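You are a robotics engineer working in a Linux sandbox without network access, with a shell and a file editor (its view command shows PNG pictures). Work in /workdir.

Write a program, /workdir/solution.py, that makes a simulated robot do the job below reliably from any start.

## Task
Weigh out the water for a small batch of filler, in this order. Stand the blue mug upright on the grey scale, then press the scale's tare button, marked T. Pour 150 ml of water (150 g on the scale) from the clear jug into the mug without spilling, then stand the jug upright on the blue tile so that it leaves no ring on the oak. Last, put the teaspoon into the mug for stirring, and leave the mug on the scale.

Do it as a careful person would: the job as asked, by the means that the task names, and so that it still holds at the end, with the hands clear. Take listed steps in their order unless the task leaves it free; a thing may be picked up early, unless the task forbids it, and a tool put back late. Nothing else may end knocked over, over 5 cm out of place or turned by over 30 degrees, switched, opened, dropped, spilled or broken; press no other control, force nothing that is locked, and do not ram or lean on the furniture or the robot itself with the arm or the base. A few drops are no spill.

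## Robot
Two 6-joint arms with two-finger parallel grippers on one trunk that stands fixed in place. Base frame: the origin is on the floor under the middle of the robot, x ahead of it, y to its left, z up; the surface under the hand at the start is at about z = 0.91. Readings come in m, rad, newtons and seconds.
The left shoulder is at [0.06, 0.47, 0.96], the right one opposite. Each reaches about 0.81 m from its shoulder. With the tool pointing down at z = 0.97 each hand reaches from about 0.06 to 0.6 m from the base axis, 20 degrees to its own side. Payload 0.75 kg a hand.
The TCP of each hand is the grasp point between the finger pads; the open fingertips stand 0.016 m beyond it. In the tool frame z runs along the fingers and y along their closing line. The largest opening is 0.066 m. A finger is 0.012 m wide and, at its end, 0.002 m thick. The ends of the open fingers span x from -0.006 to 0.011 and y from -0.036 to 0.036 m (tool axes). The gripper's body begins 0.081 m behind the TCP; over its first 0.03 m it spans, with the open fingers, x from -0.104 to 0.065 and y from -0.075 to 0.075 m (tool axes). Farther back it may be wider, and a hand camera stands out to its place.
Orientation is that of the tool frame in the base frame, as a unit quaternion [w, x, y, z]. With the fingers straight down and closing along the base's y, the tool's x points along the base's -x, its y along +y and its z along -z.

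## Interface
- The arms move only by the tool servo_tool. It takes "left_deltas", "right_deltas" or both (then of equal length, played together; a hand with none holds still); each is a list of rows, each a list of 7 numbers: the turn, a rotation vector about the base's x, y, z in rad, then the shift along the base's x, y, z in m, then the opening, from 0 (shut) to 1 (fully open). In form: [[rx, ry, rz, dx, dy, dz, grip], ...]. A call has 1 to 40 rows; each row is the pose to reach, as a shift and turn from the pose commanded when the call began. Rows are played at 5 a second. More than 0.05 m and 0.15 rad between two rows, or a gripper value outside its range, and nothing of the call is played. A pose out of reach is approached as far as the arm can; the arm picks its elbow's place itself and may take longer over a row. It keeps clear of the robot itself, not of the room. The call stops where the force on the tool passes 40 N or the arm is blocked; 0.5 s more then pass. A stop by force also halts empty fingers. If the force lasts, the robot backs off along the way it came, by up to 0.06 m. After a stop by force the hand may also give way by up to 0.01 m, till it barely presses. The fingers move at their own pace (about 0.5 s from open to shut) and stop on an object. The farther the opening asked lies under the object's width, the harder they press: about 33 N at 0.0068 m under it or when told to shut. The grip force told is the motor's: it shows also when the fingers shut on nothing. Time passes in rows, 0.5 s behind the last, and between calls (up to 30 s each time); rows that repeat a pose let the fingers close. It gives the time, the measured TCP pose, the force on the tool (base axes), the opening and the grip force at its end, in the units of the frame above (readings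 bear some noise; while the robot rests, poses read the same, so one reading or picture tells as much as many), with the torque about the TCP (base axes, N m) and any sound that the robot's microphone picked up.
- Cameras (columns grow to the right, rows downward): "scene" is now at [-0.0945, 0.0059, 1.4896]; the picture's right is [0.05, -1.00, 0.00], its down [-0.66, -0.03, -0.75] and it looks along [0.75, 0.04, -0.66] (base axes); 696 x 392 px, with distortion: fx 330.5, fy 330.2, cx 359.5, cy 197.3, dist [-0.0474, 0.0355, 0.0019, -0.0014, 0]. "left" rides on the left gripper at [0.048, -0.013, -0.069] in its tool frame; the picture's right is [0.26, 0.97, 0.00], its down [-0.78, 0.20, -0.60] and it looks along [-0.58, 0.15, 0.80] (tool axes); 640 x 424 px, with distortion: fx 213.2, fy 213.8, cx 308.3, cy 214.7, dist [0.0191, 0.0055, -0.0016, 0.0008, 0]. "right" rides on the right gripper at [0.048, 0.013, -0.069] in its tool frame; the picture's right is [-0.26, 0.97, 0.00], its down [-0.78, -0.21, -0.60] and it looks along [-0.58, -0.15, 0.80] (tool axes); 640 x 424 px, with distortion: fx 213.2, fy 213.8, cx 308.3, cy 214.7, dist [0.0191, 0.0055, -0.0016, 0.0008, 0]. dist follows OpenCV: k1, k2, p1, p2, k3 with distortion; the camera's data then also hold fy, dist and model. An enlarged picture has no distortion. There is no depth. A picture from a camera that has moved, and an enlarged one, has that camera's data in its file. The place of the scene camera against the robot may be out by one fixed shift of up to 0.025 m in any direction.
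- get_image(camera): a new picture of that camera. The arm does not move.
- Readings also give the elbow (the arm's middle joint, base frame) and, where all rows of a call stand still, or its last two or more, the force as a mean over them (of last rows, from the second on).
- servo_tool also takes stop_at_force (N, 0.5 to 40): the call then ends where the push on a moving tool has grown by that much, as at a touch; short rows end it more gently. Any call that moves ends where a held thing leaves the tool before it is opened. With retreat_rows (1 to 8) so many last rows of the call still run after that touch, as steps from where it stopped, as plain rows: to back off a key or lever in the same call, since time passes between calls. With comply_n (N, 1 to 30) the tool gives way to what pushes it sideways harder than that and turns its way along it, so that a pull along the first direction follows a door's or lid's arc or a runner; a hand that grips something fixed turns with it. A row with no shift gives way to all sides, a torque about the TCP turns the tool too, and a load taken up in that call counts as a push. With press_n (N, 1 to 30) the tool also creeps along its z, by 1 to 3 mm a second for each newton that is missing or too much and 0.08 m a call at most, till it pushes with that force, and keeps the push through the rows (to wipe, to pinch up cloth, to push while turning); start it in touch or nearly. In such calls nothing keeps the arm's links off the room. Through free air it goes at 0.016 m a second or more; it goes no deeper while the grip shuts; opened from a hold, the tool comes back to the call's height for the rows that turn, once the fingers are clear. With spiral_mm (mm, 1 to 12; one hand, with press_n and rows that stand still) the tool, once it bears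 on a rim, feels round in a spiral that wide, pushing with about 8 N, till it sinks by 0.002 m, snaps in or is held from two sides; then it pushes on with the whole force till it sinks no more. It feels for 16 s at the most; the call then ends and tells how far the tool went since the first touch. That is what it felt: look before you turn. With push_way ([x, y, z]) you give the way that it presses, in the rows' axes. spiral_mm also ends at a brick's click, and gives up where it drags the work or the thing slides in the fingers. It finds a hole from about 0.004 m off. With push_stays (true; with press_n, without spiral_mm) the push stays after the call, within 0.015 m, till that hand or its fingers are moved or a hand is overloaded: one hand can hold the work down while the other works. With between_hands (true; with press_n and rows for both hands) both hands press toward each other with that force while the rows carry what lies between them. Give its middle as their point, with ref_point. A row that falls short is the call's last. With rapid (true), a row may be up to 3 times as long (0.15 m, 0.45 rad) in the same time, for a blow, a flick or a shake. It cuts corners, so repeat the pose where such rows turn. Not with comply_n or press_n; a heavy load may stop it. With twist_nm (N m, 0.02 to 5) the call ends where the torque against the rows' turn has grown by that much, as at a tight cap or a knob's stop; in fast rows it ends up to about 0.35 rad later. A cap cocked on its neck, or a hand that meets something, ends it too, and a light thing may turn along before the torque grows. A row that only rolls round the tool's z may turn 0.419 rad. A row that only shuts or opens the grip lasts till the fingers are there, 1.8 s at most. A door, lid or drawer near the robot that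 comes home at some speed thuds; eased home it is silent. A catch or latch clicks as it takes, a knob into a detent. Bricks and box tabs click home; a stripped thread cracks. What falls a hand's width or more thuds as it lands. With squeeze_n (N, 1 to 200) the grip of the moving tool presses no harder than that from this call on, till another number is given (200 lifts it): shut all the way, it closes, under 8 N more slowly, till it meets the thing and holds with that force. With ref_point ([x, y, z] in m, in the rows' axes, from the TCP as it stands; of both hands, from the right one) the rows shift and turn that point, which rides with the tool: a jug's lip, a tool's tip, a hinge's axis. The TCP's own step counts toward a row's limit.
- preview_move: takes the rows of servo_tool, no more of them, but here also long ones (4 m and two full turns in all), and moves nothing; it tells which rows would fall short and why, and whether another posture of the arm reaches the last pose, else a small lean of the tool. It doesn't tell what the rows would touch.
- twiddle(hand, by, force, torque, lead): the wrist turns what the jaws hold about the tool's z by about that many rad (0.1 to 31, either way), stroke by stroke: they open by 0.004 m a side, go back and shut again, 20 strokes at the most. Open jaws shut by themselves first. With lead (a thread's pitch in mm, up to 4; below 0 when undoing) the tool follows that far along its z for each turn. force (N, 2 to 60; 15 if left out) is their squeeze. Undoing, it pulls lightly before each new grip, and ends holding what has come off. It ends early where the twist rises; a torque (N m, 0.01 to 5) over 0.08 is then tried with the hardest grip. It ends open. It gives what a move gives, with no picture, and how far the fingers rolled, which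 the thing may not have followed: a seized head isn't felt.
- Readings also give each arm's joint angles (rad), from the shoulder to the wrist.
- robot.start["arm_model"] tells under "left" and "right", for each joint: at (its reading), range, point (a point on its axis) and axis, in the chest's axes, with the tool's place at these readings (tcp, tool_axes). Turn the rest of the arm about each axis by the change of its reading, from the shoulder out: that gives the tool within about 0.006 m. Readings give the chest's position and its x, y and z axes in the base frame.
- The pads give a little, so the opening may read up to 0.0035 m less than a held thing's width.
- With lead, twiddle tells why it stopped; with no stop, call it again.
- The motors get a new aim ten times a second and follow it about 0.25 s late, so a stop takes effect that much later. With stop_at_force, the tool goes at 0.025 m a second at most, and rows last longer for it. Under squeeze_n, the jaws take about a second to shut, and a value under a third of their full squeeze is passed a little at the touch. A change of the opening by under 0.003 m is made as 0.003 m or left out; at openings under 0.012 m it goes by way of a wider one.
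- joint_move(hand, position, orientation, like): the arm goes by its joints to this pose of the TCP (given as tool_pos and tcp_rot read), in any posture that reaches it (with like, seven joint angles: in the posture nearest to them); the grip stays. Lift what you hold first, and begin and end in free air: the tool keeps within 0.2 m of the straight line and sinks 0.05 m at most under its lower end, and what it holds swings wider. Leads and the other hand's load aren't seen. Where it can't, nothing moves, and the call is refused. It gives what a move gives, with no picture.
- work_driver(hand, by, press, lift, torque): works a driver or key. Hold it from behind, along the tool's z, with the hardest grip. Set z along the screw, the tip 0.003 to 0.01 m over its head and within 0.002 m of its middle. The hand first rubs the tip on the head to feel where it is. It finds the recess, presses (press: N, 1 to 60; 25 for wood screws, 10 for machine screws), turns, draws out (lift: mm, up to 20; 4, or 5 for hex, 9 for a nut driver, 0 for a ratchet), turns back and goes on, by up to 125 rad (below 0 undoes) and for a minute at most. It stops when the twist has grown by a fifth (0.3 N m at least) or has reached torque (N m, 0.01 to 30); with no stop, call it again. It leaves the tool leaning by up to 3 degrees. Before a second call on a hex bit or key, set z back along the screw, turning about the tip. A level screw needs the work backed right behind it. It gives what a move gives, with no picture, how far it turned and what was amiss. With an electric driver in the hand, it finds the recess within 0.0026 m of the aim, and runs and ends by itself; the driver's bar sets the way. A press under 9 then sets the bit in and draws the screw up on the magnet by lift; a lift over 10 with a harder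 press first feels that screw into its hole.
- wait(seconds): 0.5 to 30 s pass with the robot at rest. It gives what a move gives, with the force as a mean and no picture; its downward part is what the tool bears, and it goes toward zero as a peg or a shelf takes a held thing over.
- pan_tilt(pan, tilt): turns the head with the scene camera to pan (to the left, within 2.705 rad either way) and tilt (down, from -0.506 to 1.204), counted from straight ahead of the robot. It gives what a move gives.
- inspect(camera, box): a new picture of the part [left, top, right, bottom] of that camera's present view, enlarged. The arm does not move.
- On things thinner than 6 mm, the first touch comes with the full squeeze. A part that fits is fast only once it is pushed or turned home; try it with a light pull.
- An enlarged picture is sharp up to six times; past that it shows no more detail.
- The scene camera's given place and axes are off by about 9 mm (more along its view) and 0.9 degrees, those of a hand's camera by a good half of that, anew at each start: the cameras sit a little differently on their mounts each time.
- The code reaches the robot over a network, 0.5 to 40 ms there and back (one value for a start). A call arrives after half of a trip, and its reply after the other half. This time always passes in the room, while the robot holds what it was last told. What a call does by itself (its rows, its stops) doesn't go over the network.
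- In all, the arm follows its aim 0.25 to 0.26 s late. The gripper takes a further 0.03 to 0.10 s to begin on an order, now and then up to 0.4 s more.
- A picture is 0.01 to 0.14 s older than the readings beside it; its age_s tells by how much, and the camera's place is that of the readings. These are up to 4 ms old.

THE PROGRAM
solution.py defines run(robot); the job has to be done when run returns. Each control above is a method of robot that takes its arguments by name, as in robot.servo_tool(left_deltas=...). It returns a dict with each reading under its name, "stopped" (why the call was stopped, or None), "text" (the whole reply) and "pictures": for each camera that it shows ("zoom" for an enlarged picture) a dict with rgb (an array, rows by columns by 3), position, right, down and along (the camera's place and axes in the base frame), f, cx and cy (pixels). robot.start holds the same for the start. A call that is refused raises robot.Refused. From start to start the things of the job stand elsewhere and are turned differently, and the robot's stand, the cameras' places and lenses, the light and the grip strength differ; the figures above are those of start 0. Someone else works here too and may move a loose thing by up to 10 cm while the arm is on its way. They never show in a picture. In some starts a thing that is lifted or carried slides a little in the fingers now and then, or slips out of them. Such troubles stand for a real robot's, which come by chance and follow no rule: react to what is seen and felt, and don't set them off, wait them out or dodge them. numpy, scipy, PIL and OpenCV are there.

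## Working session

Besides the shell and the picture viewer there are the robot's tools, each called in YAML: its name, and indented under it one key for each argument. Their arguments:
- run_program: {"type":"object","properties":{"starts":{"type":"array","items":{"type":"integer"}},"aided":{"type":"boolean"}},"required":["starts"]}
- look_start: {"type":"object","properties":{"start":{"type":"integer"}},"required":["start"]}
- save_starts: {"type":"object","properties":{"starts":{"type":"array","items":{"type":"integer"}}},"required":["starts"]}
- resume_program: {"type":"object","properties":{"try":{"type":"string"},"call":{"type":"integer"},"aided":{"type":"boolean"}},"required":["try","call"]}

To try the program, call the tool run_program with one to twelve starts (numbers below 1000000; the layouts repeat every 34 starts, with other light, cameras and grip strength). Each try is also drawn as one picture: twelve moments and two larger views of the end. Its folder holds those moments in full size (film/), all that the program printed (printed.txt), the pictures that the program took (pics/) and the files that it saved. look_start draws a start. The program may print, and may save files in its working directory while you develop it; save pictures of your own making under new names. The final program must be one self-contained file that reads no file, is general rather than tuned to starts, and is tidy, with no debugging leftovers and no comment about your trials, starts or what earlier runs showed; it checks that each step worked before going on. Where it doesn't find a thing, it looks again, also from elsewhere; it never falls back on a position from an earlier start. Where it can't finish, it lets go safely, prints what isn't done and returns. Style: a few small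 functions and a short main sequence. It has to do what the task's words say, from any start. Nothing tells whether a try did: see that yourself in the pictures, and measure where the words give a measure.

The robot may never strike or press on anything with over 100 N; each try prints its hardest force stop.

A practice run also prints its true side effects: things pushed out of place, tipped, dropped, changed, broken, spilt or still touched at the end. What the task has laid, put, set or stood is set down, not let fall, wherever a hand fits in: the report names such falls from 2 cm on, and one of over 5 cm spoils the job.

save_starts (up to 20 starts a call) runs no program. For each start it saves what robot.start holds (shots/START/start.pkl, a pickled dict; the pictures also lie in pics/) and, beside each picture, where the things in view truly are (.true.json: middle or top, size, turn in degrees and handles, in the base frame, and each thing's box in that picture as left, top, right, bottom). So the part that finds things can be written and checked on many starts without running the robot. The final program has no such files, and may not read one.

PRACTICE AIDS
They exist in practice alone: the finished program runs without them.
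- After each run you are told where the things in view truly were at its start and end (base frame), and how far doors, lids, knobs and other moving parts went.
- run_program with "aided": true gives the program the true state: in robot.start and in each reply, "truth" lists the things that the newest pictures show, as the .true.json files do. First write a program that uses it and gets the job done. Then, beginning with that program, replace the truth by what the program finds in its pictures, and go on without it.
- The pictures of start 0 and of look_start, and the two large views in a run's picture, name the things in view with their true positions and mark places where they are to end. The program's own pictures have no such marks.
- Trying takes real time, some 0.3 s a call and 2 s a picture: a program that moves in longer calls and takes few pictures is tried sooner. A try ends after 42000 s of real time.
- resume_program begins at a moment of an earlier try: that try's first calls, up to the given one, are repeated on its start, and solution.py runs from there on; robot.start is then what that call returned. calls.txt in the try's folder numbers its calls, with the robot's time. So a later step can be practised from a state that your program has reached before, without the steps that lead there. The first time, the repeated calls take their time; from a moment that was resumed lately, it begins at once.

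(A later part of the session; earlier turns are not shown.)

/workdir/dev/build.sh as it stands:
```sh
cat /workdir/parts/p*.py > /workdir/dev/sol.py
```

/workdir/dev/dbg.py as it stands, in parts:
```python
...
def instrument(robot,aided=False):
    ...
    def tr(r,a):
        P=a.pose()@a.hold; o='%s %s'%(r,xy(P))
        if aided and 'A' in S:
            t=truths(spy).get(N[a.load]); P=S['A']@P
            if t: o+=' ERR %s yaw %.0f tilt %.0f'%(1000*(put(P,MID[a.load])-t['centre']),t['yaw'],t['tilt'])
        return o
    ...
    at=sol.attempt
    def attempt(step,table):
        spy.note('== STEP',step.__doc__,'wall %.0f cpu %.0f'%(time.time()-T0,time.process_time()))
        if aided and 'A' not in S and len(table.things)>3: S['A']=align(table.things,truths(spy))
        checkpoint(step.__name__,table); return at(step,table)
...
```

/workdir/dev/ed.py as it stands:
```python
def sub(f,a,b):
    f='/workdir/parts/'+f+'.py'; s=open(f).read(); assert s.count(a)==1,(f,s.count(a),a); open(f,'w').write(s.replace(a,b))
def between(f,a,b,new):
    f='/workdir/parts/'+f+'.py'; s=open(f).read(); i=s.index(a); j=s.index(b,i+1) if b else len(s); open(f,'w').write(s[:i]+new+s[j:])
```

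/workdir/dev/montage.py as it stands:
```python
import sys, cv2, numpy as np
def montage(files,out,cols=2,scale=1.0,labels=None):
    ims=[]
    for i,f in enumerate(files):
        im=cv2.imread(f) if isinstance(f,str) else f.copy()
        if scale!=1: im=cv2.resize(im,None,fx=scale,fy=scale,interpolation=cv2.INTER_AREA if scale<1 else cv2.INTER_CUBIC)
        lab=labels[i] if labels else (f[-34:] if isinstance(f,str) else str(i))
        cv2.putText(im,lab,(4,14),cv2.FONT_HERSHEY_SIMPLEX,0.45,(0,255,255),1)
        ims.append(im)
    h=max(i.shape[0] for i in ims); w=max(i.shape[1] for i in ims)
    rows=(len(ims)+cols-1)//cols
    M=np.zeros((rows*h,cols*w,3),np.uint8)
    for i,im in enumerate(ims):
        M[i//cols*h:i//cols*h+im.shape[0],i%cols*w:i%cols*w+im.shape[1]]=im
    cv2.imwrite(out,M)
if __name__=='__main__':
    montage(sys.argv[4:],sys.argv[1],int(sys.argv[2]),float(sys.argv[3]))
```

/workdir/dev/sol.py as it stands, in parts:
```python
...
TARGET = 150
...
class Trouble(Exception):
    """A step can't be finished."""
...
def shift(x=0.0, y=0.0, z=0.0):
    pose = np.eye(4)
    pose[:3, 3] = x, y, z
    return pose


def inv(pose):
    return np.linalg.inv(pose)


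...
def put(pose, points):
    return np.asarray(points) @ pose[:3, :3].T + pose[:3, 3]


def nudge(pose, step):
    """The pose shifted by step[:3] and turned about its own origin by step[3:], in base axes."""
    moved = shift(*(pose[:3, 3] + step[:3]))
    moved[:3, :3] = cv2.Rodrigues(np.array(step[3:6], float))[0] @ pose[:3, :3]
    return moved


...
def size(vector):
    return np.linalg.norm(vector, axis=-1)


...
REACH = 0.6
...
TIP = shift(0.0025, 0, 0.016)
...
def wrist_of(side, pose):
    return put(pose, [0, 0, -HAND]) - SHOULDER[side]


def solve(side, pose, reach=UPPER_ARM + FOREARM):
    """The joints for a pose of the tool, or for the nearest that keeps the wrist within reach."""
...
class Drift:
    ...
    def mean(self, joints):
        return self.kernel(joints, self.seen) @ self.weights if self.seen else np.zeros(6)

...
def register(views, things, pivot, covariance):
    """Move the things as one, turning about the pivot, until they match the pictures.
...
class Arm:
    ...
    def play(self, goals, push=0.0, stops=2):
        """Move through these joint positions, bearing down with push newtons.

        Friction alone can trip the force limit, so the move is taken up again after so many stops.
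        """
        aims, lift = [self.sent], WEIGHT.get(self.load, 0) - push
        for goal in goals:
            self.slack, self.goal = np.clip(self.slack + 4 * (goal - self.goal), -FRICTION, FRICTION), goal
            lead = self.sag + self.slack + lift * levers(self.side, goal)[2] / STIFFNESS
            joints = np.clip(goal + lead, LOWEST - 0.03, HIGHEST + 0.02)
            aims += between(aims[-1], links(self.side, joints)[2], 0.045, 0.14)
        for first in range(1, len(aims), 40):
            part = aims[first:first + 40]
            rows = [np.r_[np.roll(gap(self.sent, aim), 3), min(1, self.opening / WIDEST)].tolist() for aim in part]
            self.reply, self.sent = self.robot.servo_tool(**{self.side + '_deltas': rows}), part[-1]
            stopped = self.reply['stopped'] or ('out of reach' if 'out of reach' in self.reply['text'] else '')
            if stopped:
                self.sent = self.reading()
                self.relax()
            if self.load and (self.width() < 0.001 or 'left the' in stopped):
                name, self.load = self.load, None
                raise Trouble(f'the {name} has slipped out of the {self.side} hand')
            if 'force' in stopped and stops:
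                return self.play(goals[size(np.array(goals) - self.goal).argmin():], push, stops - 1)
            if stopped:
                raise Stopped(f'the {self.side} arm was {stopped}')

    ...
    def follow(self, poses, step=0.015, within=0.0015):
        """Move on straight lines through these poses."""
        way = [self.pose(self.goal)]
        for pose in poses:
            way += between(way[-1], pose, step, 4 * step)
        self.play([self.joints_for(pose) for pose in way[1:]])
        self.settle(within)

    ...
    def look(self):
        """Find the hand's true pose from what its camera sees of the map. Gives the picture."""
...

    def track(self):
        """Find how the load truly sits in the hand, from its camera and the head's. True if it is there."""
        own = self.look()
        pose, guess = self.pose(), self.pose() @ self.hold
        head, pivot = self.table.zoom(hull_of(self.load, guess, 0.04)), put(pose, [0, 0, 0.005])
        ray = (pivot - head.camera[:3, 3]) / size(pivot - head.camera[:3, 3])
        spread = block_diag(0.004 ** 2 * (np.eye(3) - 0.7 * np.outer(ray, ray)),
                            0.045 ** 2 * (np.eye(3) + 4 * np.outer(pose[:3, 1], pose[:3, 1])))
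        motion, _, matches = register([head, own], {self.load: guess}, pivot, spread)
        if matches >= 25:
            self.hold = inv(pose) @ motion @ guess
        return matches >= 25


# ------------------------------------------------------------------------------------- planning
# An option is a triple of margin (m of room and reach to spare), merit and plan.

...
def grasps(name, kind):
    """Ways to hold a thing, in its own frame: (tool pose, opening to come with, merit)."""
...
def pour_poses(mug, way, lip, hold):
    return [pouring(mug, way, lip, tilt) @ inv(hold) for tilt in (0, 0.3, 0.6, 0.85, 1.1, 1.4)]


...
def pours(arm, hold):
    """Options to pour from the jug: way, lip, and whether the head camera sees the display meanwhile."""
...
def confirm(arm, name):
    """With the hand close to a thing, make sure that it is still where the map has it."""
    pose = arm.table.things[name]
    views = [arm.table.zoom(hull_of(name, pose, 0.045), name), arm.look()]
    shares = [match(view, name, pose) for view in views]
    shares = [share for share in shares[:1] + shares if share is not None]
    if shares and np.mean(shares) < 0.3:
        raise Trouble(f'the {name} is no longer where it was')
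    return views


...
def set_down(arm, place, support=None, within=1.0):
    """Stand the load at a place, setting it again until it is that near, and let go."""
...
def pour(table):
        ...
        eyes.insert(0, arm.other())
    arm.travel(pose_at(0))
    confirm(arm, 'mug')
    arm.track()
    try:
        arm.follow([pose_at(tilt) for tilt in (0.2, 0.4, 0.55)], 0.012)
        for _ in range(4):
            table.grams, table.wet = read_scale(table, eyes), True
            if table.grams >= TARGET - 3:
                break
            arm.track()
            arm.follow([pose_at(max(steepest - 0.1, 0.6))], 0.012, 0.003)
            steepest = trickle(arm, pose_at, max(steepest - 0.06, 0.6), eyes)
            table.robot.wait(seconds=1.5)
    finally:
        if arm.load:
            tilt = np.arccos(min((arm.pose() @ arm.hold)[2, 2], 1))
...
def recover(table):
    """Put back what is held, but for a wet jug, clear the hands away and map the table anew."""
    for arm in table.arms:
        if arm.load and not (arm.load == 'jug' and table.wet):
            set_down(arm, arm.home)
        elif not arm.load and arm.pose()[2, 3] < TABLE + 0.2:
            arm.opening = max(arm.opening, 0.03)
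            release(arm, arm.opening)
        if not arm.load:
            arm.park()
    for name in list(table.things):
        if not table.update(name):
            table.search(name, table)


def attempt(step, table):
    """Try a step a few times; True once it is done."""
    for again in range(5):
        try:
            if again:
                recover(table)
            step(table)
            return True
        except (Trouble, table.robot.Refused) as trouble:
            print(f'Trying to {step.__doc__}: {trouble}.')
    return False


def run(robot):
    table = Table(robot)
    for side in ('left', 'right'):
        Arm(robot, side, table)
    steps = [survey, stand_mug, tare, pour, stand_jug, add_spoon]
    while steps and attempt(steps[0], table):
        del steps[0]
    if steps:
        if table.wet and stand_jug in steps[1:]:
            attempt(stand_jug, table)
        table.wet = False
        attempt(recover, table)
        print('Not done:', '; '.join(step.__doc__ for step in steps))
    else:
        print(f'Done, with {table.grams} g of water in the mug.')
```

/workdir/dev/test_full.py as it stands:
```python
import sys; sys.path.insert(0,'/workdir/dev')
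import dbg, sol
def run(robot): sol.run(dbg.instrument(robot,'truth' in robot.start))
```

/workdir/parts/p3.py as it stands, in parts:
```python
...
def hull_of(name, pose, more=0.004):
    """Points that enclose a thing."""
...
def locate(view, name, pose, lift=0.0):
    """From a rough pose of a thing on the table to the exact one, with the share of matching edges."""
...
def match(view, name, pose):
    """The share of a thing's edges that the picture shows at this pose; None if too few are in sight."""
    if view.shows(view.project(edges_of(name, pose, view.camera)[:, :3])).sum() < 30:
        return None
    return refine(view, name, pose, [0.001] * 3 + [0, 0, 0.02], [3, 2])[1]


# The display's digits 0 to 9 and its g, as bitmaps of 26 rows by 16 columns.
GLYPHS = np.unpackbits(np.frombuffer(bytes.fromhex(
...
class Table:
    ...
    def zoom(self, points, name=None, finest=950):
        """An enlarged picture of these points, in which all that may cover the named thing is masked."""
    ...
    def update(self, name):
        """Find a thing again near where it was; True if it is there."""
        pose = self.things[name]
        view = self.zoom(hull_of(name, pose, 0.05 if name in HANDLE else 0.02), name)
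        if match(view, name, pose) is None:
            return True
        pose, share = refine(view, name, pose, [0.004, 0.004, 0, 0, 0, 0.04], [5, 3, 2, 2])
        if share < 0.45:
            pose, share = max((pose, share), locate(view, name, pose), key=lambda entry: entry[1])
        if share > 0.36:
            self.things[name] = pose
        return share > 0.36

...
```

```bash
cd /workdir && python - <<'E'
import sys; sys.path.insert(0,'dev')
from ed import *
sub('p3','''        if share < 0.45:
            pose, share = max((pose, share), locate(view, name, pose), key=lambda entry: entry[1])
''','''        elsewhere = locate(view, name, pose)
        if elsewhere[1] > share + 0.1:
            pose, share = elsewhere
''')
sub('p3','''# The display's digits''','''def strayed(view, name, pose, share):
    """True if the picture shows a thing a little way off, and clearly better than with this share at this pose."""
    found, better = locate(view, name, pose)
    return better > max(share + 0.12, 0.4) and size((found - pose)[:2, 3]) > 0.009


# The display's digits''')
between('p7','''    shares = [match(view, name, pose) for view in views]''','''    return views''','''    shares = [(view, share) for view in views for share in [match(view, name, pose)] if share is not None]
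    faint = shares and np.mean([share for _, share in shares + shares[:1]]) < 0.3
    if faint or any(share < 0.55 and strayed(view, name, pose, share) for view, share in shares):
        raise Trouble(f'the {name} is no longer where it was')
''')
sub('p5','''        Friction alone can trip the force limit, so the move is taken up again after so many stops.''',
'''        Near full stretch friction alone can trip the force limit; there the move goes on after so many stops.''')
sub('p5',"if 'force' in stopped and stops:","if 'force' in stopped and stops and size(wrist_of(self.side, self.sent)) > REACH - 0.025:")
between('p5','''    def track(self):''',None,'''    def track(self):
        """Find how the load truly sits in the hand, from its camera and the head's; it may have swung down."""
        own = self.look()
        pose, guess = self.pose(), self.pose() @ self.hold
        head, pivot = self.table.zoom(hull_of(self.load, guess, 0.05)), put(pose, [0, 0, 0.005])
        ray, hinge = (pivot - head.camera[:3, 3]) / size(pivot - head.camera[:3, 3]), pose[:3, 1]
        spread = block_diag(0.004 ** 2 * (np.eye(3) - 0.7 * np.outer(ray, ray)),
                            0.045 ** 2 * (np.eye(3) + 4 * np.outer(hinge, hinge)))
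        down = hinge * np.sign(np.cross(guess[:3, 3] - pivot, [0, 0, -1]) @ hinge)
        most = 22
        for swing in (0, 0.25, 0.5):
            swung = nudge(shift(*pivot), np.r_[0, 0, 0, swing * down]) @ shift(*-pivot) @ guess
            motion, _, matches = register([head, own], {self.load: swung}, pivot, spread)
            if matches > most:
                most, self.hold = 1.15 * matches, inv(pose) @ motion @ swung
''')
sub('p7','''            set_down(arm, arm.home)
''','''            arm.follow([shift(z=0.02) @ arm.pose()], 0.01, 0.02)
            arm.track()
            set_down(arm, arm.home)
''')
sub('p7','for again in range(5):','for again in range(8):')
sub('p7','if table.grams >= TARGET - 3:','if table.grams >= TARGET - 2:')
sub('p7','''        table.wet = False
        attempt(recover, table)
''','''        attempt(let_go, table)
''')
sub('p7','''def attempt(''','''def let_go(table):
    """let go"""
    table.wet = False
    recover(table)


def attempt(''')
E
sed -i "s/o='%s %s'%(r,xy(P))/o=xy(P)/" dev/dbg.py; sh dev/build.sh; cp dev/test_full.py solution.py; python -c "
import sys; sys.path.insert(0,'dev'); import sol"
```

```text
(no output)
```

run_program:
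  starts: [1,4,8,9,10,11,12,13]
  aided: true

```text
start 1: the program ran to its end; ended at 554 s after 608 calls; force stops 8, the hardest at 47 N; side effects: none; picture: runs/027_start1/film.png
truly, at the start (base frame, m): mug middle [0.743, -0.348, 0.957], turned -58.0 degrees; batch scale middle [0.65, -0.108, 0.919], turned -82.0 degrees; batch scale tare button middle [0.573, -0.175, 0.929], slid to -0.0 (shut 0.0, open 0.002); gauging jug middle [0.474, 0.128, 0.97], turned 154.0 degrees; navy wall tile middle [0.739, 0.156, 0.914], turned -83.0 degrees; teaspoon middle [0.442, -0.229, 0.917], turned -125.0 degrees
truly, at the end (base frame, m): mug middle [0.615, -0.089, 0.975], turned -112.0 degrees; batch scale middle [0.65, -0.108, 0.919], turned -82.0 degrees; batch scale tare button middle [0.573, -0.175, 0.929], slid to -0.0 (shut 0.0, open 0.002); gauging jug middle [0.778, 0.148, 0.979], turned -169.0 degrees; navy wall tile middle [0.739, 0.156, 0.914], turned -83.0 degrees; teaspoon middle [0.442, -0.229, 0.917], turned -125.0 degrees
truly, parts that move: batch scale tare button slides from 0 (shut) to 2 (open) mm: -0 at the start, -0 to 2 on the way, -0 at the end
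Trying to pour the water: the left arm was stopped in row 2 (left hand): the force on the tool passed its limit at 40 N (the readings are from after the stop); the commanded pose is now the measured one.
Trying to pour the water: the left arm was stopped in row 5 (left hand): the force on the tool passed its limit at 45 N (the readings are from after the stop); the commanded pose is now the measured one.
Trying to pour the water: the left arm was stopped in row 3 (left hand): the force on the tool passed its limit at 40 N (the readings are from after the stop); the commanded pose is now the measured one.
Trying to pour the water: the jug is no longer where it was.
Trying to stand the jug on the tile: the jug is not on the tile.
Trying to stand the jug on the tile: there is no way to take the jug.
Trying to stand the jug on the tile: there is no way to take the jug.
Trying to stand the jug on the tile: there is no way to take the jug.
Trying to stand the jug on the tile: there is no way to take the jug.
Trying to stand the jug on the tile: there is no way to take the jug.
Trying to stand the jug on the tile: there is no way to take the jug.
Trying to stand the jug on the tile: there is no way to take the jug.
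Not done: stand the jug on the tile; put the teaspoon into the mug

start 4: the program ran to its end; ended at 404 s after 456 calls; force stops 0; side effects: none; picture: runs/027_start4/film.png
truly, at the start (base frame, m): mug middle [0.605, -0.237, 0.957], turned 90.0 degrees; batch scale middle [0.647, -0.011, 0.919], turned -6.0 degrees; gauging jug middle [0.513, 0.315, 0.97], turned 152.0 degrees; navy wall tile middle [0.719, 0.349, 0.914], turned -38.0 degrees; teaspoon middle [0.448, 0.069, 0.917], turned -69.0 degrees
truly, at the end (base frame, m): mug middle [0.601, -0.023, 0.975], turned -154.0 degrees; batch scale middle [0.647, -0.011, 0.919], turned -6.0 degrees; batch scale tare button middle [0.692, -0.103, 0.929], slid to -0.0 (shut 0.0, open 0.002); gauging jug middle [0.693, 0.341, 0.978], turned -166.0 degrees; navy wall tile middle [0.719, 0.349, 0.914], turned -38.0 degrees; teaspoon middle [0.602, 0.001, 0.997], turned -50.0 degrees
truly, parts that move: batch scale tare button slides from 0 (shut) to 2 (open) mm: -0 at the start, -0 to 2 on the way, -0 at the end
Done, with 150 g of water in the mug.

start 8: the program ran to its end; ended at 486 s after 469 calls; force stops 0; side effects: none; picture: runs/027_start8/film.png
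truly, at the start (base frame, m): mug middle [0.496, -0.168, 0.957], turned 86.0 degrees; batch scale middle [0.63, 0.006, 0.919], turned -90.0 degrees; batch scale tare button middle [0.544, -0.049, 0.929], slid to -0.0 (shut 0.0, open 0.002); gauging jug middle [0.462, 0.188, 0.97], turned 52.0 degrees; navy wall tile middle [0.673, 0.277, 0.914], turned -18.0 degrees; teaspoon middle [0.39, -0.03, 0.917], turned 78.0 degrees
truly, at the end (base frame, m): mug middle [0.626, -0.001, 0.975], turned -148.0 degrees; batch scale middle [0.63, 0.006, 0.919], turned -90.0 degrees; batch scale tare button middle [0.544, -0.049, 0.929], slid to -0.0 (shut 0.0, open 0.002); gauging jug middle [0.645, 0.273, 0.978], turned -173.0 degrees; navy wall tile middle [0.673, 0.277, 0.914], turned -18.0 degrees; teaspoon middle [0.66, 0.021, 0.999], turned -137.0 degrees
truly, parts that move: batch scale tare button slides from 0 (shut) to 2 (open) mm: -0 at the start, -0 to 2 on the way, -0 at the end
Trying to stand the mug on the scale: the mug is no longer where it was.
Trying to put the teaspoon into the mug: the right arm was out of reach.
Done, with 148 g of water in the mug.

start 9: the program ran to its end; ended at 429 s after 442 calls; force stops 0; side effects: none; picture: runs/027_start9/film.png
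truly, at the start (base frame, m): mug middle [0.566, -0.098, 0.957], turned 1.0 degrees; batch scale middle [0.555, 0.09, 0.919], turned -158.0 degrees; batch scale tare button middle [0.472, 0.149, 0.929], slid to -0.0 (shut 0.0, open 0.002); gauging jug middle [0.38, 0.384, 0.97], turned 88.0 degrees; navy wall tile middle [0.682, 0.332, 0.914], turned -4.0 degrees; teaspoon middle [0.316, 0.06, 0.917], turned 145.0 degrees
truly, at the end (base frame, m): mug middle [0.533, 0.015, 0.975], turned -124.0 degrees; batch scale middle [0.555, 0.09, 0.919], turned -158.0 degrees; batch scale tare button middle [0.472, 0.149, 0.929], slid to -0.0 (shut 0.0, open 0.002); gauging jug middle [0.667, 0.341, 0.978], turned 147.0 degrees; navy wall tile middle [0.682, 0.332, 0.914], turned -4.0 degrees; teaspoon middle [0.558, 0.022, 0.996], turned 158.0 degrees
truly, parts that move: batch scale tare button slides from 0 (shut) to 2 (open) mm: -0 at the start, -0 to 2 on the way, -0 at the end
Trying to stand the mug on the scale: the handle of the mug points elsewhere.
Trying to stand the mug on the scale: the mug is no longer where it was.
Done, with 149 g of water in the mug.

start 10: the program ran to its end; ended at 303 s after 343 calls; force stops 0; side effects: none; picture: runs/027_start10/film.png
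truly, at the start (base frame, m): mug middle [0.521, -0.221, 0.957], turned -173.0 degrees; batch scale middle [0.542, -0.028, 0.919], turned -77.0 degrees; batch scale tare button middle [0.471, -0.101, 0.929], slid to -0.0 (shut 0.0, open 0.002); gauging jug middle [0.4, 0.346, 0.97], turned 105.0 degrees; navy wall tile middle [0.577, 0.346, 0.914], turned 73.0 degrees; teaspoon middle [0.306, 0.04, 0.917], turned 175.0 degrees
truly, at the end (base frame, m): mug middle [0.548, -0.04, 0.975], turned -121.0 degrees; batch scale middle [0.542, -0.028, 0.919], turned -77.0 degrees; batch scale tare button middle [0.471, -0.101, 0.929], slid to -0.0 (shut 0.0, open 0.002); gauging jug middle [0.553, 0.34, 0.978], turned -172.0 degrees; navy wall tile middle [0.577, 0.346, 0.914], turned 73.0 degrees; teaspoon middle [0.576, -0.035, 0.999], turned 150.0 degrees
truly, parts that move: batch scale tare button slides from 0 (shut) to 2 (open) mm: -0 at the start, -0 to 2 on the way, -0 at the end
Done, with 150 g of water in the mug.

start 11: the program ran to its end; ended at 390 s after 392 calls; force stops 0; side effects: none; picture: runs/027_start11/film.png
truly, at the start (base frame, m): mug middle [0.475, -0.155, 0.957], turned -171.0 degrees; batch scale middle [0.568, 0.038, 0.919], turned 106.0 degrees; batch scale tare button middle [0.636, 0.114, 0.929], slid to -0.0 (shut 0.0, open 0.002); gauging jug middle [0.381, 0.263, 0.97], turned 55.0 degrees; navy wall tile middle [0.695, 0.281, 0.914], turned -87.0 degrees; teaspoon middle [0.345, -0.004, 0.917], turned 123.0 degrees
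truly, at the end (base frame, m): mug middle [0.547, 0.024, 0.975], turned -134.0 degrees; batch scale middle [0.568, 0.038, 0.919], turned 106.0 degrees; batch scale tare button middle [0.636, 0.114, 0.929], slid to -0.0 (shut 0.0, open 0.002); gauging jug middle [0.667, 0.285, 0.978], turned 162.0 degrees; navy wall tile middle [0.695, 0.281, 0.914], turned -87.0 degrees
truly, parts that move: batch scale tare button slides from 0 (shut) to 2 (open) mm: -0 at the start, -0 to 2 on the way, -0 at the end
Trying to stand the mug on the scale: the mug is no longer where it was.
Done, with 149 g of water in the mug.

start 12: the program ran to its end; ended at 317 s after 373 calls; force stops 0; side effects: none; picture: runs/027_start12/film.png
truly, at the start (base frame, m): mug middle [0.544, -0.248, 0.957], turned -139.0 degrees; batch scale middle [0.584, -0.027, 0.919], turned 163.0 degrees; batch scale tare button middle [0.557, 0.071, 0.929], slid to -0.0 (shut 0.0, open 0.002); gauging jug middle [0.403, 0.348, 0.97], turned 134.0 degrees; navy wall tile middle [0.756, 0.264, 0.914], turned 1.0 degrees; teaspoon middle [0.411, -0.065, 0.917], turned 118.0 degrees
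truly, at the end (base frame, m): mug middle [0.559, -0.042, 0.975], turned -137.0 degrees; batch scale middle [0.584, -0.027, 0.919], turned 163.0 degrees; batch scale tare button middle [0.557, 0.071, 0.929], slid to -0.0 (shut 0.0, open 0.002); gauging jug middle [0.734, 0.279, 0.978], turned 142.0 degrees; navy wall tile middle [0.756, 0.264, 0.914], turned 1.0 degrees; teaspoon middle [0.588, -0.01, 1.001], turned -120.0 degrees
truly, parts that move: batch scale tare button slides from 0 (shut) to 2 (open) mm: -0 at the start, -0 to 2 on the way, -0 at the end
Done, with 149 g of water in the mug.

start 13: the program ran to its end; ended at 352 s after 368 calls; force stops 0; side effects: none; picture: runs/027_start13/film.png
truly, at the start (base frame, m): mug middle [0.615, -0.343, 0.957], turned 26.0 degrees; batch scale middle [0.544, -0.098, 0.919], turned 6.0 degrees; batch scale tare button middle [0.607, -0.178, 0.929], slid to -0.0 (shut 0.0, open 0.002); gauging jug middle [0.513, 0.166, 0.97], turned -31.0 degrees; navy wall tile middle [0.681, 0.158, 0.914], turned -180.0 degrees; teaspoon middle [0.389, -0.174, 0.917], turned 112.0 degrees
truly, at the end (base frame, m): mug middle [0.557, -0.071, 0.975], turned 22.0 degrees; batch scale middle [0.544, -0.098, 0.919], turned 6.0 degrees; batch scale tare button middle [0.607, -0.178, 0.929], slid to -0.0 (shut 0.0, open 0.002); gauging jug middle [0.669, 0.17, 0.978], turned 132.0 degrees; navy wall tile middle [0.681, 0.158, 0.914], turned -180.0 degrees; teaspoon middle [0.551, -0.056, 1.0], turned -107.0 degrees
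truly, parts that move: batch scale tare button slides from 0 (shut) to 2 (open) mm: -0 at the start, -0 to 2 on the way, -0 at the end
Done, with 149 g of water in the mug.
```

```bash
cd /workdir; grep -n -E "STOP|>>|== |track|descend|spin" runs/027_start1/log.txt | sed 's/  */ /g' | cut -c1-150 | sed -n 14,90p
```

```text
158: >> set_down scale
173: -- track (650 -87 948 y-112 t2) ERR [-1.1 -0.1 3. ] yaw -112 tilt 2
179: -- descend [ 0.2 2.2 1.6 14.1 -5.7 8.2]
180: >> release
187: == STEP tare the scale wall 196 cpu 17
220: -- descend [ 0.2 0.2 -0.8 16.6 -18.6 2.2]
223: >> weigh
226: == STEP pour the water wall 230 cpu 19
234: >> turn_handle jug
235: >> take jug
246: -- spin jug (521 109 910 y155 t0) (521 109 910 y155 t0)
270: -- track (517 103 932 y154 t2) ERR [-1.4 1.5 -0.4] yaw 154 tilt 1
271: >> set_down
281: -- track (522 109 930 y155 t1) ERR [-1.3 1.6 -0.4] yaw 157 tilt 3
287: -- descend [ -0.5 1.6 0.4 -12.3 -11.6 3. ]
288: >> release
295: >> take jug
303: -- spin jug (524 111 910 y157 t0) (524 111 910 y157 t0)
333: -- track (519 115 933 y156 t3) ERR [-3.3 4.1 2.4] yaw 157 tilt 1
351: -- track (718 -16 965 y140 t1) ERR [-3. 1.5 2.9] yaw 138 tilt 1
352:200 servo_tool t239.9 l n14 p[ 641.4 18. 1049.8] F[ 5.8 -6.6 1.7] w6.5 STOP stopped in row 12 (left hand): the force on the tool passed its limit 
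353:201 servo_tool t241.8 l n6 p[ 639.4 15.3 1068.7] F[-17.6 15.1 -7.7] w6.5 STOP stopped in row 6 (left hand): the force on the tool passed its limit
354:202 servo_tool t243.0 l n2 p[ 638.8 12.7 1070. ] F[-1.6 1.1 -0.7] w6.5 STOP stopped in row 2 (left hand): the force on the tool passed its limit a
357: >> recover
366: -- track (718 -14 984 y137 t0) ERR [-2.6 0.9 3. ] yaw 135 tilt 1
367: >> set_down
368:209 servo_tool t250.1 l n23 p[ 648.1 40.3 1067.6] F[-25.5 14.9 -8.6] w6.5 STOP stopped in row 4 (left hand): the force on the tool passed its limi
369:210 servo_tool t251.5 l n23 p[ 644.3 41.7 1058.2] F[-19.8 10.8 -8.9] w6.5 STOP stopped in row 5 (left hand): the force on the tool passed its limi
370:211 servo_tool t252.9 l n23 p[ 643.7 43.3 1066.1] F[-25.5 14.6 -8.5] w6.5 STOP stopped in row 5 (left hand): the force on the tool passed its limi
371: >> recover
380: -- track (705 -10 993 y135 t2) ERR [-0.3 1.5 1.5] yaw 134 tilt 2
381: >> set_down
382:216 servo_tool t256.7 l n19 p[ 638.2 44.6 1056.7] F[-25.3 13.5 -9.2] w6.5 STOP stopped in row 4 (left hand): the force on the tool passed its limi
383:217 servo_tool t257.7 l n18 p[ 635.7 48.8 1037.2] F[-22.4 12.7 -6.5] w6.5 STOP stopped in row 3 (left hand): the force on the tool passed its limi
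384: >> recover
393: -- track (693 -10 974 y134 t5) ERR [2.7 1.6 0.6] yaw 133 tilt 5
394: >> set_down
404: -- track (522 113 931 y155 t1) ERR [-2.3 3.9 2. ] yaw 155 tilt 1
416: -- descend [ 0.3 2.8 1.6 -10.2 -17.7 1.9]
417: >> release
446: >> turn_handle jug
447: >> take jug
456: -- spin jug (529 113 910 y159 t0) (529 113 910 y159 t0)
484: -- track (531 108 932 y165 t3) ERR [1.2 3.9 0.1] yaw 164 tilt 2
485: >> set_down
495: -- track (521 111 930 y154 t3) ERR [-2.3 1. -0.1] yaw 155 tilt 1
507: -- descend [ 1.4 4. -2.7 -5.5 -13.3 0.7]
508: >> release
515: >> take jug
523: -- spin jug (534 117 910 y157 t0) (534 117 910 y157 t0)
531: >> recover
532: >> release
561: >> turn_handle jug
562: >> take jug
571: -- spin jug (534 119 910 y159 t0) (534 119 910 y159 t0)
598: -- track (537 115 934 y165 t2) ERR [-2.5 2.9 -1.2] yaw 165 tilt 1
599: >> set_down
609: -- track (527 117 929 y158 t3) ERR [-1.4 1.8 0.3] yaw 158 tilt 2
621: -- descend [ 1.1 2.7 -3.1 -11. -11.9 2.8]
622: >> release
629: >> take jug
637: -- spin jug (538 121 910 y159 t0) (538 121 910 y159 t0)
666: -- track (511 130 926 y159 t14) ERR [-0.1 3.6 0.7] yaw 158 tilt 14
684: -- track (681 4 967 y157 t0) ERR [-2.7 2.7 3.1] yaw 159 tilt 1
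697: -- track (692 25 1005 y161 t34) ERR [-2.8 3. 3.7] yaw 161 tilt 30
699: >> trickle
831: -- track (694 40 1021 y161 t61) ERR [-3.1 0.8 3.5] yaw 161 tilt 61
834: >> trickle
843: == STEP stand the jug on the tile wall 2840 cpu 65
848: >> set_down tile
863: -- track (759 140 939 y176 t2) ERR [-5.5 2.4 4.6] yaw 178 tilt 1
870: -- descend [ -0.3 1.8 2.3 -4.5 -11.8 5.7]
882: -- descend [ -2.1 2. 10.1 -5.5 -10.2 0. ]
892: -- descend [ -2.6 -0.2 12.6 -11.3 -14.1 -3. ]
894: >> release
901: >> recover
931: >> turn_handle jug
```

View /workdir/runs/027_start1/film.png

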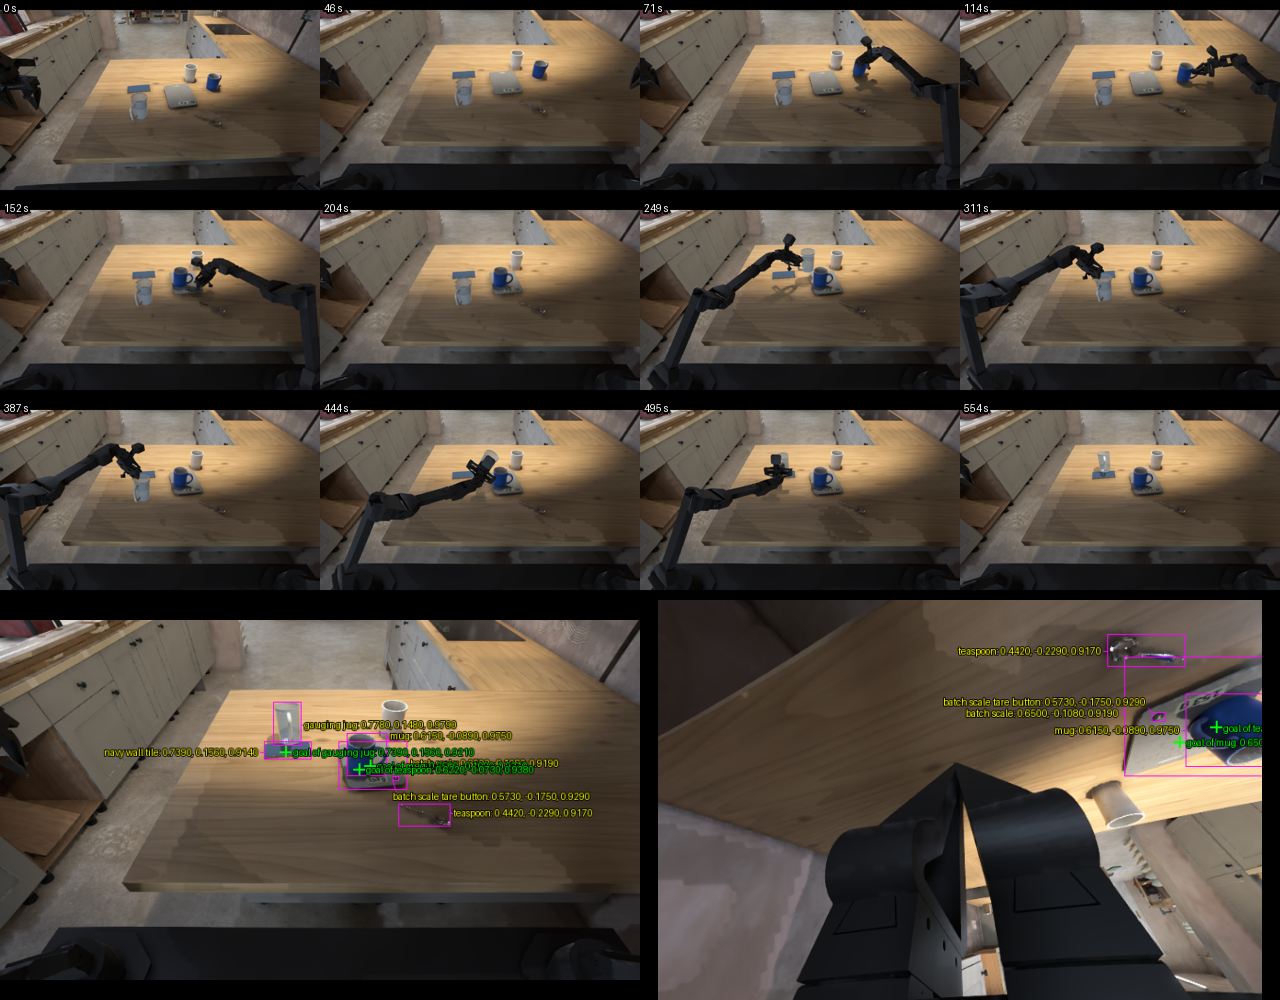

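```bash
cd /workdir && sed -n '843,900p' runs/027_start1/log.txt | sed 's/  */ /g' | cut -c1-130; ls runs/027_start1 | head -30; sed -n '198,203p' runs/027_start1/calls.txt | cut -c1-400; sed -n '523,531p' runs/027_start1/log.txt | cut -c1-130
```

```text
 == STEP stand the jug on the tile wall 2840 cpu 65
 CHECKPOINT stand_jug 484
485 inspect scene
 -- match tile None
 -- update tile True (762 144 910 y97 t0)
 >> set_down tile
486 servo_tool t492.8 l n11 p[ 678.1 153.2 1044.6] F[-17.4 14. -0.3] w7.0
487 servo_tool t493.6 l n1 p[ 679.9 153.6 1028.6] F[ 0.8 -0.9 2. ] w7.0
488 inspect scene
489 get_image left
 -- register n0 [0. 0. 0. 0. 0. 0.]
 -- match tile None
 -- match tile None
490 get_image left
 -- register n0 [0. 0. 0. 0. 0. 0.]
491 inspect scene
 -- register ['jug'] n50 [ -3.3 -1. -1.3 -19.3 -1.6 -36.3]
 -- register ['jug'] n50 [ -4. -1.7 5.2 -20.4 -174.9 -27.1]
 -- register ['jug'] n51 [ -3.2 -1. -0.7 -42.7 -492.4 -52.3]
492 get_image scene
 -- track (759 140 939 y176 t2) ERR [-5.5 2.4 4.6] yaw 178 tilt 1
493 servo_tool t496.1 l n2 p[ 684.1 152.5 1025.1] F[-17.5 14.2 0.4] w7.0
494 servo_tool t496.8 l n1 p[ 683.7 151.5 1023.9] F[-15.4 10.5 0.5] w7.0
495 servo_tool t497.5 l n1 p[ 685.1 152.8 1021.2] F[-17.7 12.7 0.6] w7.0
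496 servo_tool t498.2 l n1 p[ 684.3 154.5 1014.8] F[ 3. -1.2 4.5] w7.0
497 servo_tool t498.9 l n1 p[ 684.5 154.5 1011.2] F[-0.9 0.1 4. ] w7.0
498 servo_tool t499.7 l n1 p[ 684.4 154.7 1010.8] F[ 2.7 -2.3 7. ] w7.0
 -- descend [ -0.3 1.8 2.3 -4.5 -11.8 5.7]
499 inspect scene
500 servo_tool t500.8 l n3 p[ 685.8 155. 1014.1] F[-5. 2. -8.7] w7.0
501 servo_tool t501.8 l n2 p[ 676.5 152.8 1011.7] F[ 21.4 -13.8 -5.5] w7.0
502 servo_tool t502.5 l n1 p[ 674.2 151.5 1020.6] F[ 20.1 -15.3 -8.3] w7.0
503 servo_tool t503.2 l n1 p[ 674.3 153.3 1023.2] F[ 22.1 -15.2 -6.9] w7.0
504 servo_tool t503.9 l n1 p[ 674.9 155.8 1025.4] F[ 0. 1.9 -8.9] w7.0
505 servo_tool t504.6 l n1 p[ 674.9 154.9 1027.5] F[-6.3 5. -2.5] w7.0
506 servo_tool t505.4 l n1 p[ 675.1 153.4 1027.8] F[ 1.9 -1.6 -3.5] w7.0
507 servo_tool t506.1 l n1 p[ 672.8 155.1 1020.3] F[ 5.9 -3.8 -0.6] w7.0
508 servo_tool t506.8 l n1 p[ 672.9 155.9 1020.2] F[ 2.2 -2. 2.5] w7.0
509 servo_tool t507.6 l n1 p[ 672.7 155.9 1020.8] F[-1.2 0.8 3.9] w7.0
 -- descend [ -2.1 2. 10.1 -5.5 -10.2 0. ]
510 inspect scene
511 servo_tool t509.1 l n5 p[ 672.1 156.6 1024.1] F[ 2.6 -2.3 -10.7] w7.0
512 servo_tool t509.8 l n1 p[ 671.8 151.8 1032.2] F[ -1.2 0.2 -10.1] w7.0
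513 servo_tool t510.6 l n1 p[ 671.4 150.7 1033.6] F[ 6.9 -4.9 -8.2] w7.0
514 servo_tool t511.3 l n1 p[ 670.5 151.3 1035.8] F[ 20.2 -14.5 -7. ] w7.0
515 servo_tool t512.0 l n1 p[ 670.5 151.6 1035.4] F[-7.9 6. -5.2] w7.0
516 servo_tool t512.7 l n1 p[ 669.9 151.8 1036.9] F[ 6.8 -3.2 1.5] w7.0
517 servo_tool t513.5 l n1 p[ 668.9 152.3 1032.7] F[ 6.2 -3.8 2.3] w7.0
518 servo_tool t514.2 l n1 p[ 668.9 152.1 1033.4] F[ 3. -1. 3.1] w7.0
 -- descend [ -2.6 -0.2 12.6 -11.3 -14.1 -3. ]
519 inspect scene
 >> release
520 servo_tool t515.5 l n1 p[ 667. 152.3 1025.3] F[0.3 0. 0.7] w35.9
521 servo_tool t517.6 l n8 p[ 613.4 151.4 1059. ] F[ 16.2 -12.4 -4.1] w35.9
522 servo_tool t525.4 l n36 p[ 274.3 522.5 1198.5] F[9.3 0.1 9.7] w35.9
523 inspect scene
 -- match jug 0.14
 -- update jug True (817 139 918 y-169 t0)
calls.txt
ck_let_go.pkl
ck_pour.pkl
ck_stand_jug.pkl
ck_stand_mug.pkl
ck_survey.pkl
ck_tare.pkl
film
film.png
log.txt
pics
printed.txt
solution.py
spin_141.pkl
spin_172.pkl
spin_254.pkl
spin_295.pkl
spin_316.pkl
spin_356.pkl
spin_36.pkl
spin_81.pkl
198 236.3 s inspect
199 237.1 s get_image
200 239.9 s servo_tool
201 241.8 s servo_tool
202 243.0 s servo_tool
203 245.6 s servo_tool
   -- spin jug (534 117 910 y157 t0) (534 117 910 y157 t0)
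296 servo_tool t347.1 l n8 p[ 433.   156.2 1028.1] F[-9.7  8.7 -0.2] w39.8
297 servo_tool t347.8 l n1 p[ 435.1  155.5 1031.7] F[-7.9  9.8  0.3] w39.8
298 inspect scene
299 get_image left
   -- register  n101 [ 0.1 -0.2  0.6  3.6  3.1 -1.7]
   -- match jug 0.67
   -- match jug 0.23
   >> recover
```

```bash
cd /workdir && ls runs/027_start1/pics | tail -75 | grep png | tr '\n' ' '; python - <<'E'
import sys,glob; sys.path.insert(0,'dev')
from montage import montage
fs=sorted(glob.glob('runs/027_start1/pics/*.png'))
print(len(fs))
E
```

```text
594_zoom.png 595_zoom.png 596_zoom.png 597_zoom.png 598_zoom.png 601_zoom.png 602_zoom.png 603_zoom.png 604_zoom.png 605_zoom.png 606_zoom.png 607_zoom.png 608_zoom.png 609_zoom.png 612_zoom.png 613_zoom.png 614_zoom.png 615_zoom.png 616_zoom.png 617_zoom.png 618_zoom.png 619_zoom.png 620_zoom.png 623_zoom.png 624_zoom.png 625_zoom.png 626_zoom.png 627_zoom.png 628_zoom.png 629_zoom.png 630_zoom.png 631_zoom.png 635_zoom.png 636_zoom.png 637_zoom.png 638_zoom.png 639_zoom.png 640_zoom.png 294
```

```bash
cd /workdir && ls runs/027_start1/pics | grep png | awk -F_ '$1>=495 && $1<=560' | tr '\n' ' '; python - <<'E'
import sys,glob; sys.path.insert(0,'dev')
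from montage import montage
fs=[f for f in sorted(glob.glob('runs/027_start1/pics/*.png')) if 505<=int(f.split('/')[-1][:3])<=550]
montage(fs[:10],'dev/m1.png',3,0.65)
E
```

```text
496_zoom.png 498_zoom.png 500_zoom.png 503_zoom.png 504_left.png 505_zoom.png 506_scene.png 510_zoom.png 513_zoom.png 515_zoom.png 518_zoom.png 519_left.png 520_left.png 521_zoom.png 522_scene.png 529_zoom.png 540_zoom.png 549_zoom.png 554_zoom.png 557_zoom.png 558_zoom.png 559_zoom.png 560_zoom.png 
```

View /workdir/dev/m1.png

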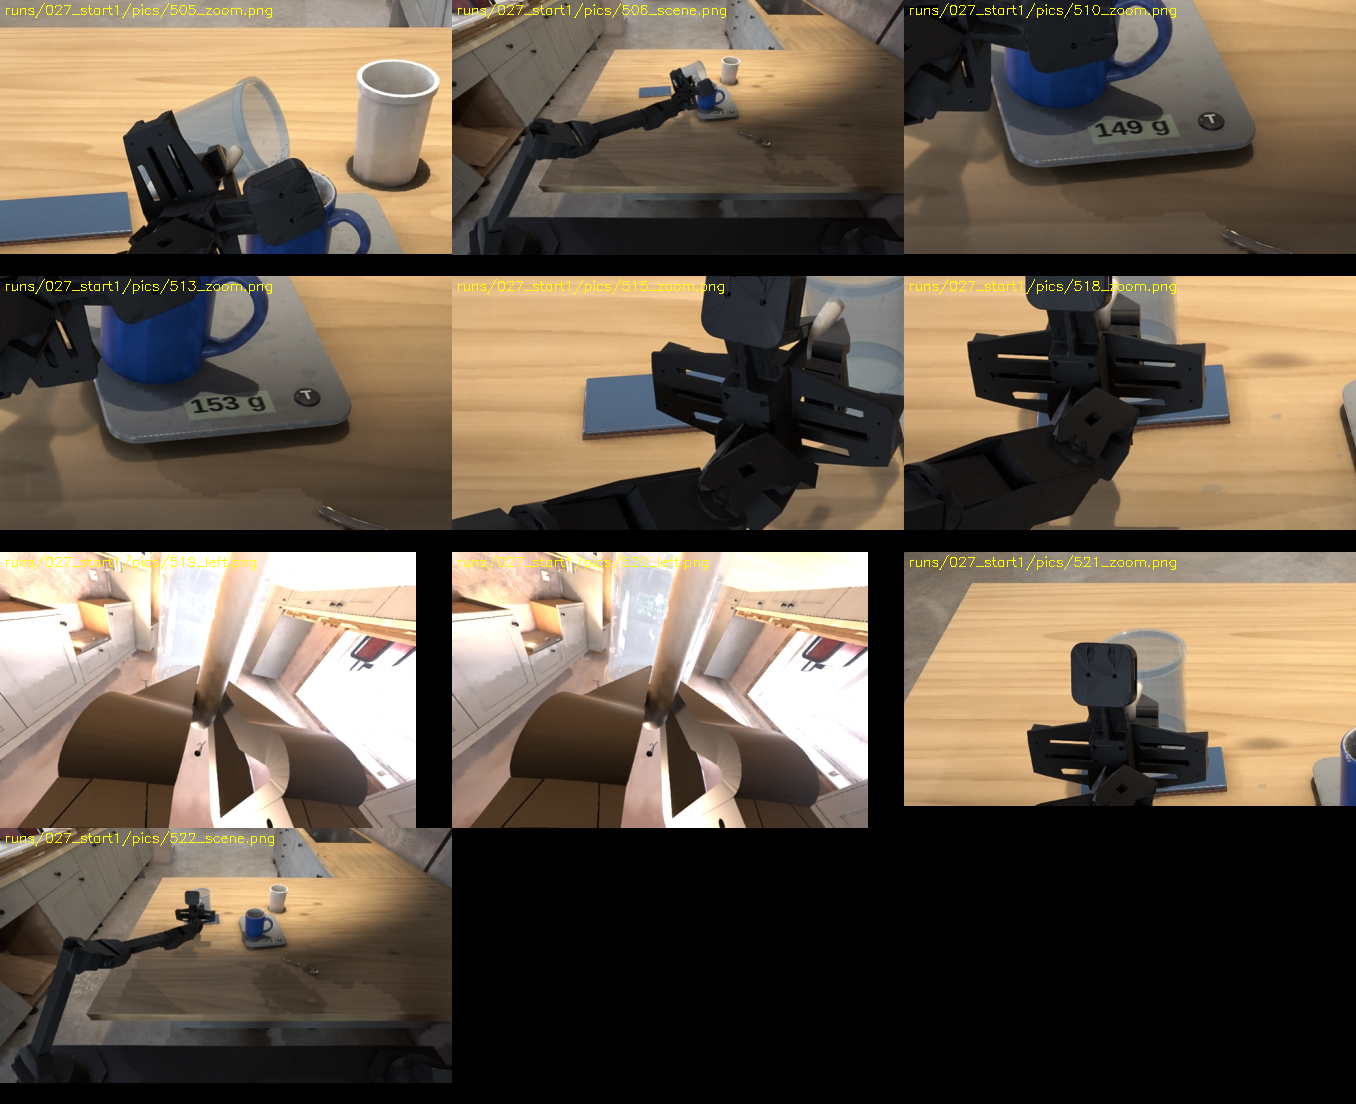

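```bash
cd /workdir && python - <<'E'
import sys,glob; sys.path.insert(0,'dev')
from montage import montage
montage(['runs/027_start1/pics/%d_zoom.png'%k for k in (529,540,549,554)],'dev/m1.png',2,0.9)
E
```

```text
(no output)
```

View /workdir/dev/m1.png

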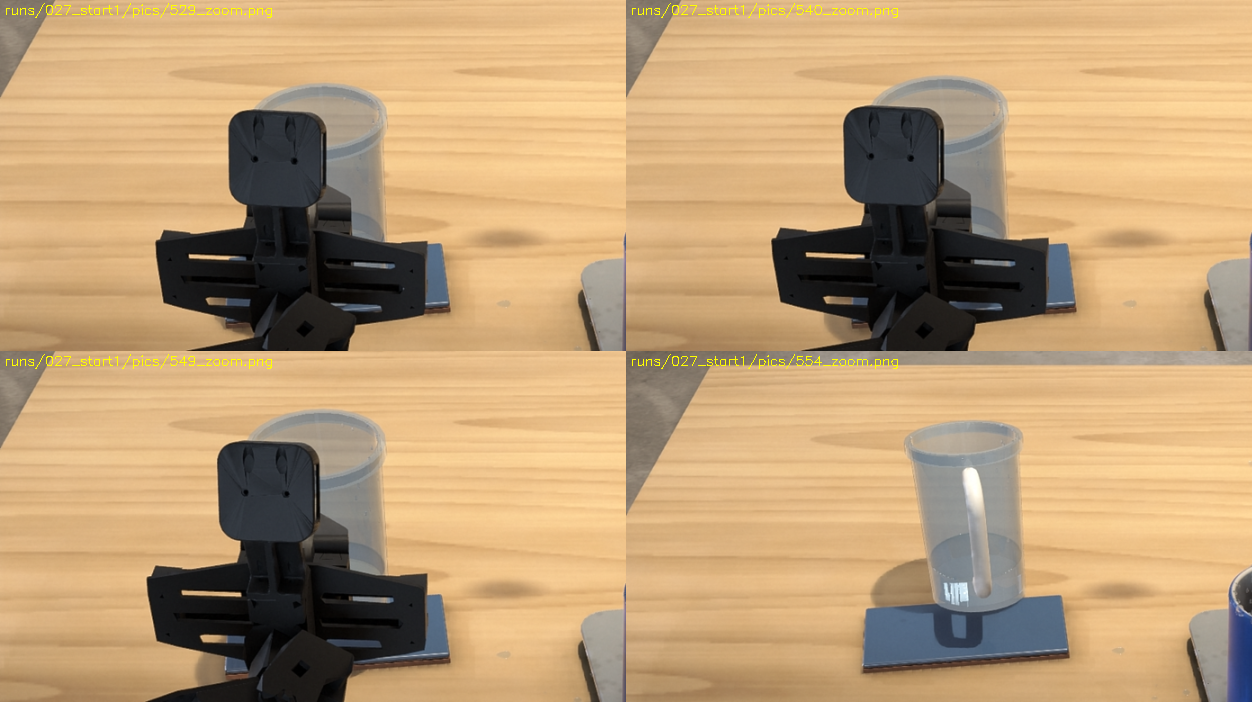

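```bash
cd /workdir && cat > dev/t37.py <<'E'
import sys; sys.path.insert(0,'/workdir/dev')
import dbg, pickle
from sol import *
t,_,n=pickle.load(open('runs/027_start1/ck_stand_jug.pkl','rb')); a=t.arms[0]
g=inv(a.hold); print('tip in jug frame',1000*(g@TIP)[:3,3],'pitch',np.degrees(np.arcsin(-g[2,2])),'offset',1000*a.offset)
for p,_,_ in grasps('jug','handle'): print(1000*(p@TIP)[:3,3],np.degrees(np.arcsin(-p[2,2])).round())
t,_,n=pickle.load(open('runs/027_start1/ck_pour.pkl','rb')); a=t.arms[0]; print(1000*(inv(t.things['scale'])@t.things['mug'])[:3,3])
for p,_,_ in grasps('jug','handle')[:3]:
    o=sorted(pours(a,inv(p)),key=lambda e:-e[0])[:3]
    for m,me,(way,lip,seen) in o:
        print('%.0f %.0f way %.1f lip %.1f'%(1000*m,1000*me,way,lip),seen,[int(1000*size(wrist_of('left',nudge(q,-a.offset)))) for q in pour_poses(t.things['mug'],way,lip,inv(p))],[solve('left',q)[3:].round(1).tolist() for q in pour_poses(t.things['mug'],way,lip,inv(p))[::5]])
E
python dev/t37.py; for r in runs/027_start*; do echo $r $(awk '/>> trickle/{f=1} /== STEP stand the jug/{f=0} f&&/servo_tool/{gsub(/.*F\[/,"");gsub(/\].*/,"");m=sqrt($1*$1+$2*$2+$3*$3); if(m>M)M=m} END{print M}' $r/log.txt) $(grep -h -A1 -- "-- track" $r/log.txt | grep -- "-- track" | awk '{printf "%s ",$NF}'); done
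```

```text
tip in jug frame [39.7  1.2 87.3] pitch 2.0298931266571425 offset [26.3 -9.1  0.8  0.  -0.   0. ]
[44.   0.  87.8] 17.0
[44.   0.  82.1] 26.0
[44.   0.  75.4] 34.0
[44.   0.  67.3] 43.0
[44.   0.  56.4] 52.0
[-37.8 -21.   18. ]
18 11 way 4.1 lip 1.3 True [566, 568, 571, 569, 564, 560] [[0.8, 0.5, -0.9], [2.1, 0.7, -0.8]]
6 24 way 4.0 lip 1.9 True [573, 577, 583, 583, 582, 582] [[-0.8, 0.6, 0.9], [0.6, 0.7, 0.9]]
6 27 way 4.0 lip 1.6 True [566, 565, 564, 560, 556, 553] [[-0.5, 0.4, 0.5], [1.7, 0.3, -0.3]]
5 3 way 0.6 lip -1.6 False [567, 574, 583, 584, 583, 582] [[-0.2, 0.5, 0.2], [-1.3, 0.8, -0.2]]
5 27 way 4.0 lip 1.6 True [585, 583, 582, 577, 572, 567] [[-0.2, 0.8, 0.2], [1.4, 0.5, -0.0]]
4 27 way 4.2 lip 1.6 True [565, 574, 585, 586, 586, 585] [[0.2, 0.5, -0.2], [1.3, 0.8, 0.2]]
runs/027_start1 27.8117 4 2 0 2 1 3 1 1 1 2 5 1 2 1 1 2 14 1 30 61 1
runs/027_start10 27.1428 1 2 4 3 33 60 2 1 73
runs/027_start11 25.6131 0 2 4 4 31 60 2 0 105
runs/027_start12 31.4571 0 2 1 1 32 60 3 0 83
runs/027_start13 27.7836 8 1 1 1 1 6 31 60 1 1 83
runs/027_start4 25.7808 1 1 1 2 3 2 18 4 30 61 61 0 2 105
runs/027_start8 23.1422 1 0 1 3 4 1 16 13 29 3 3 97 93 5 2 92
runs/027_start9 25.1563 2 3 1 1 0 3 0 2 31 61 4 5 73
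```

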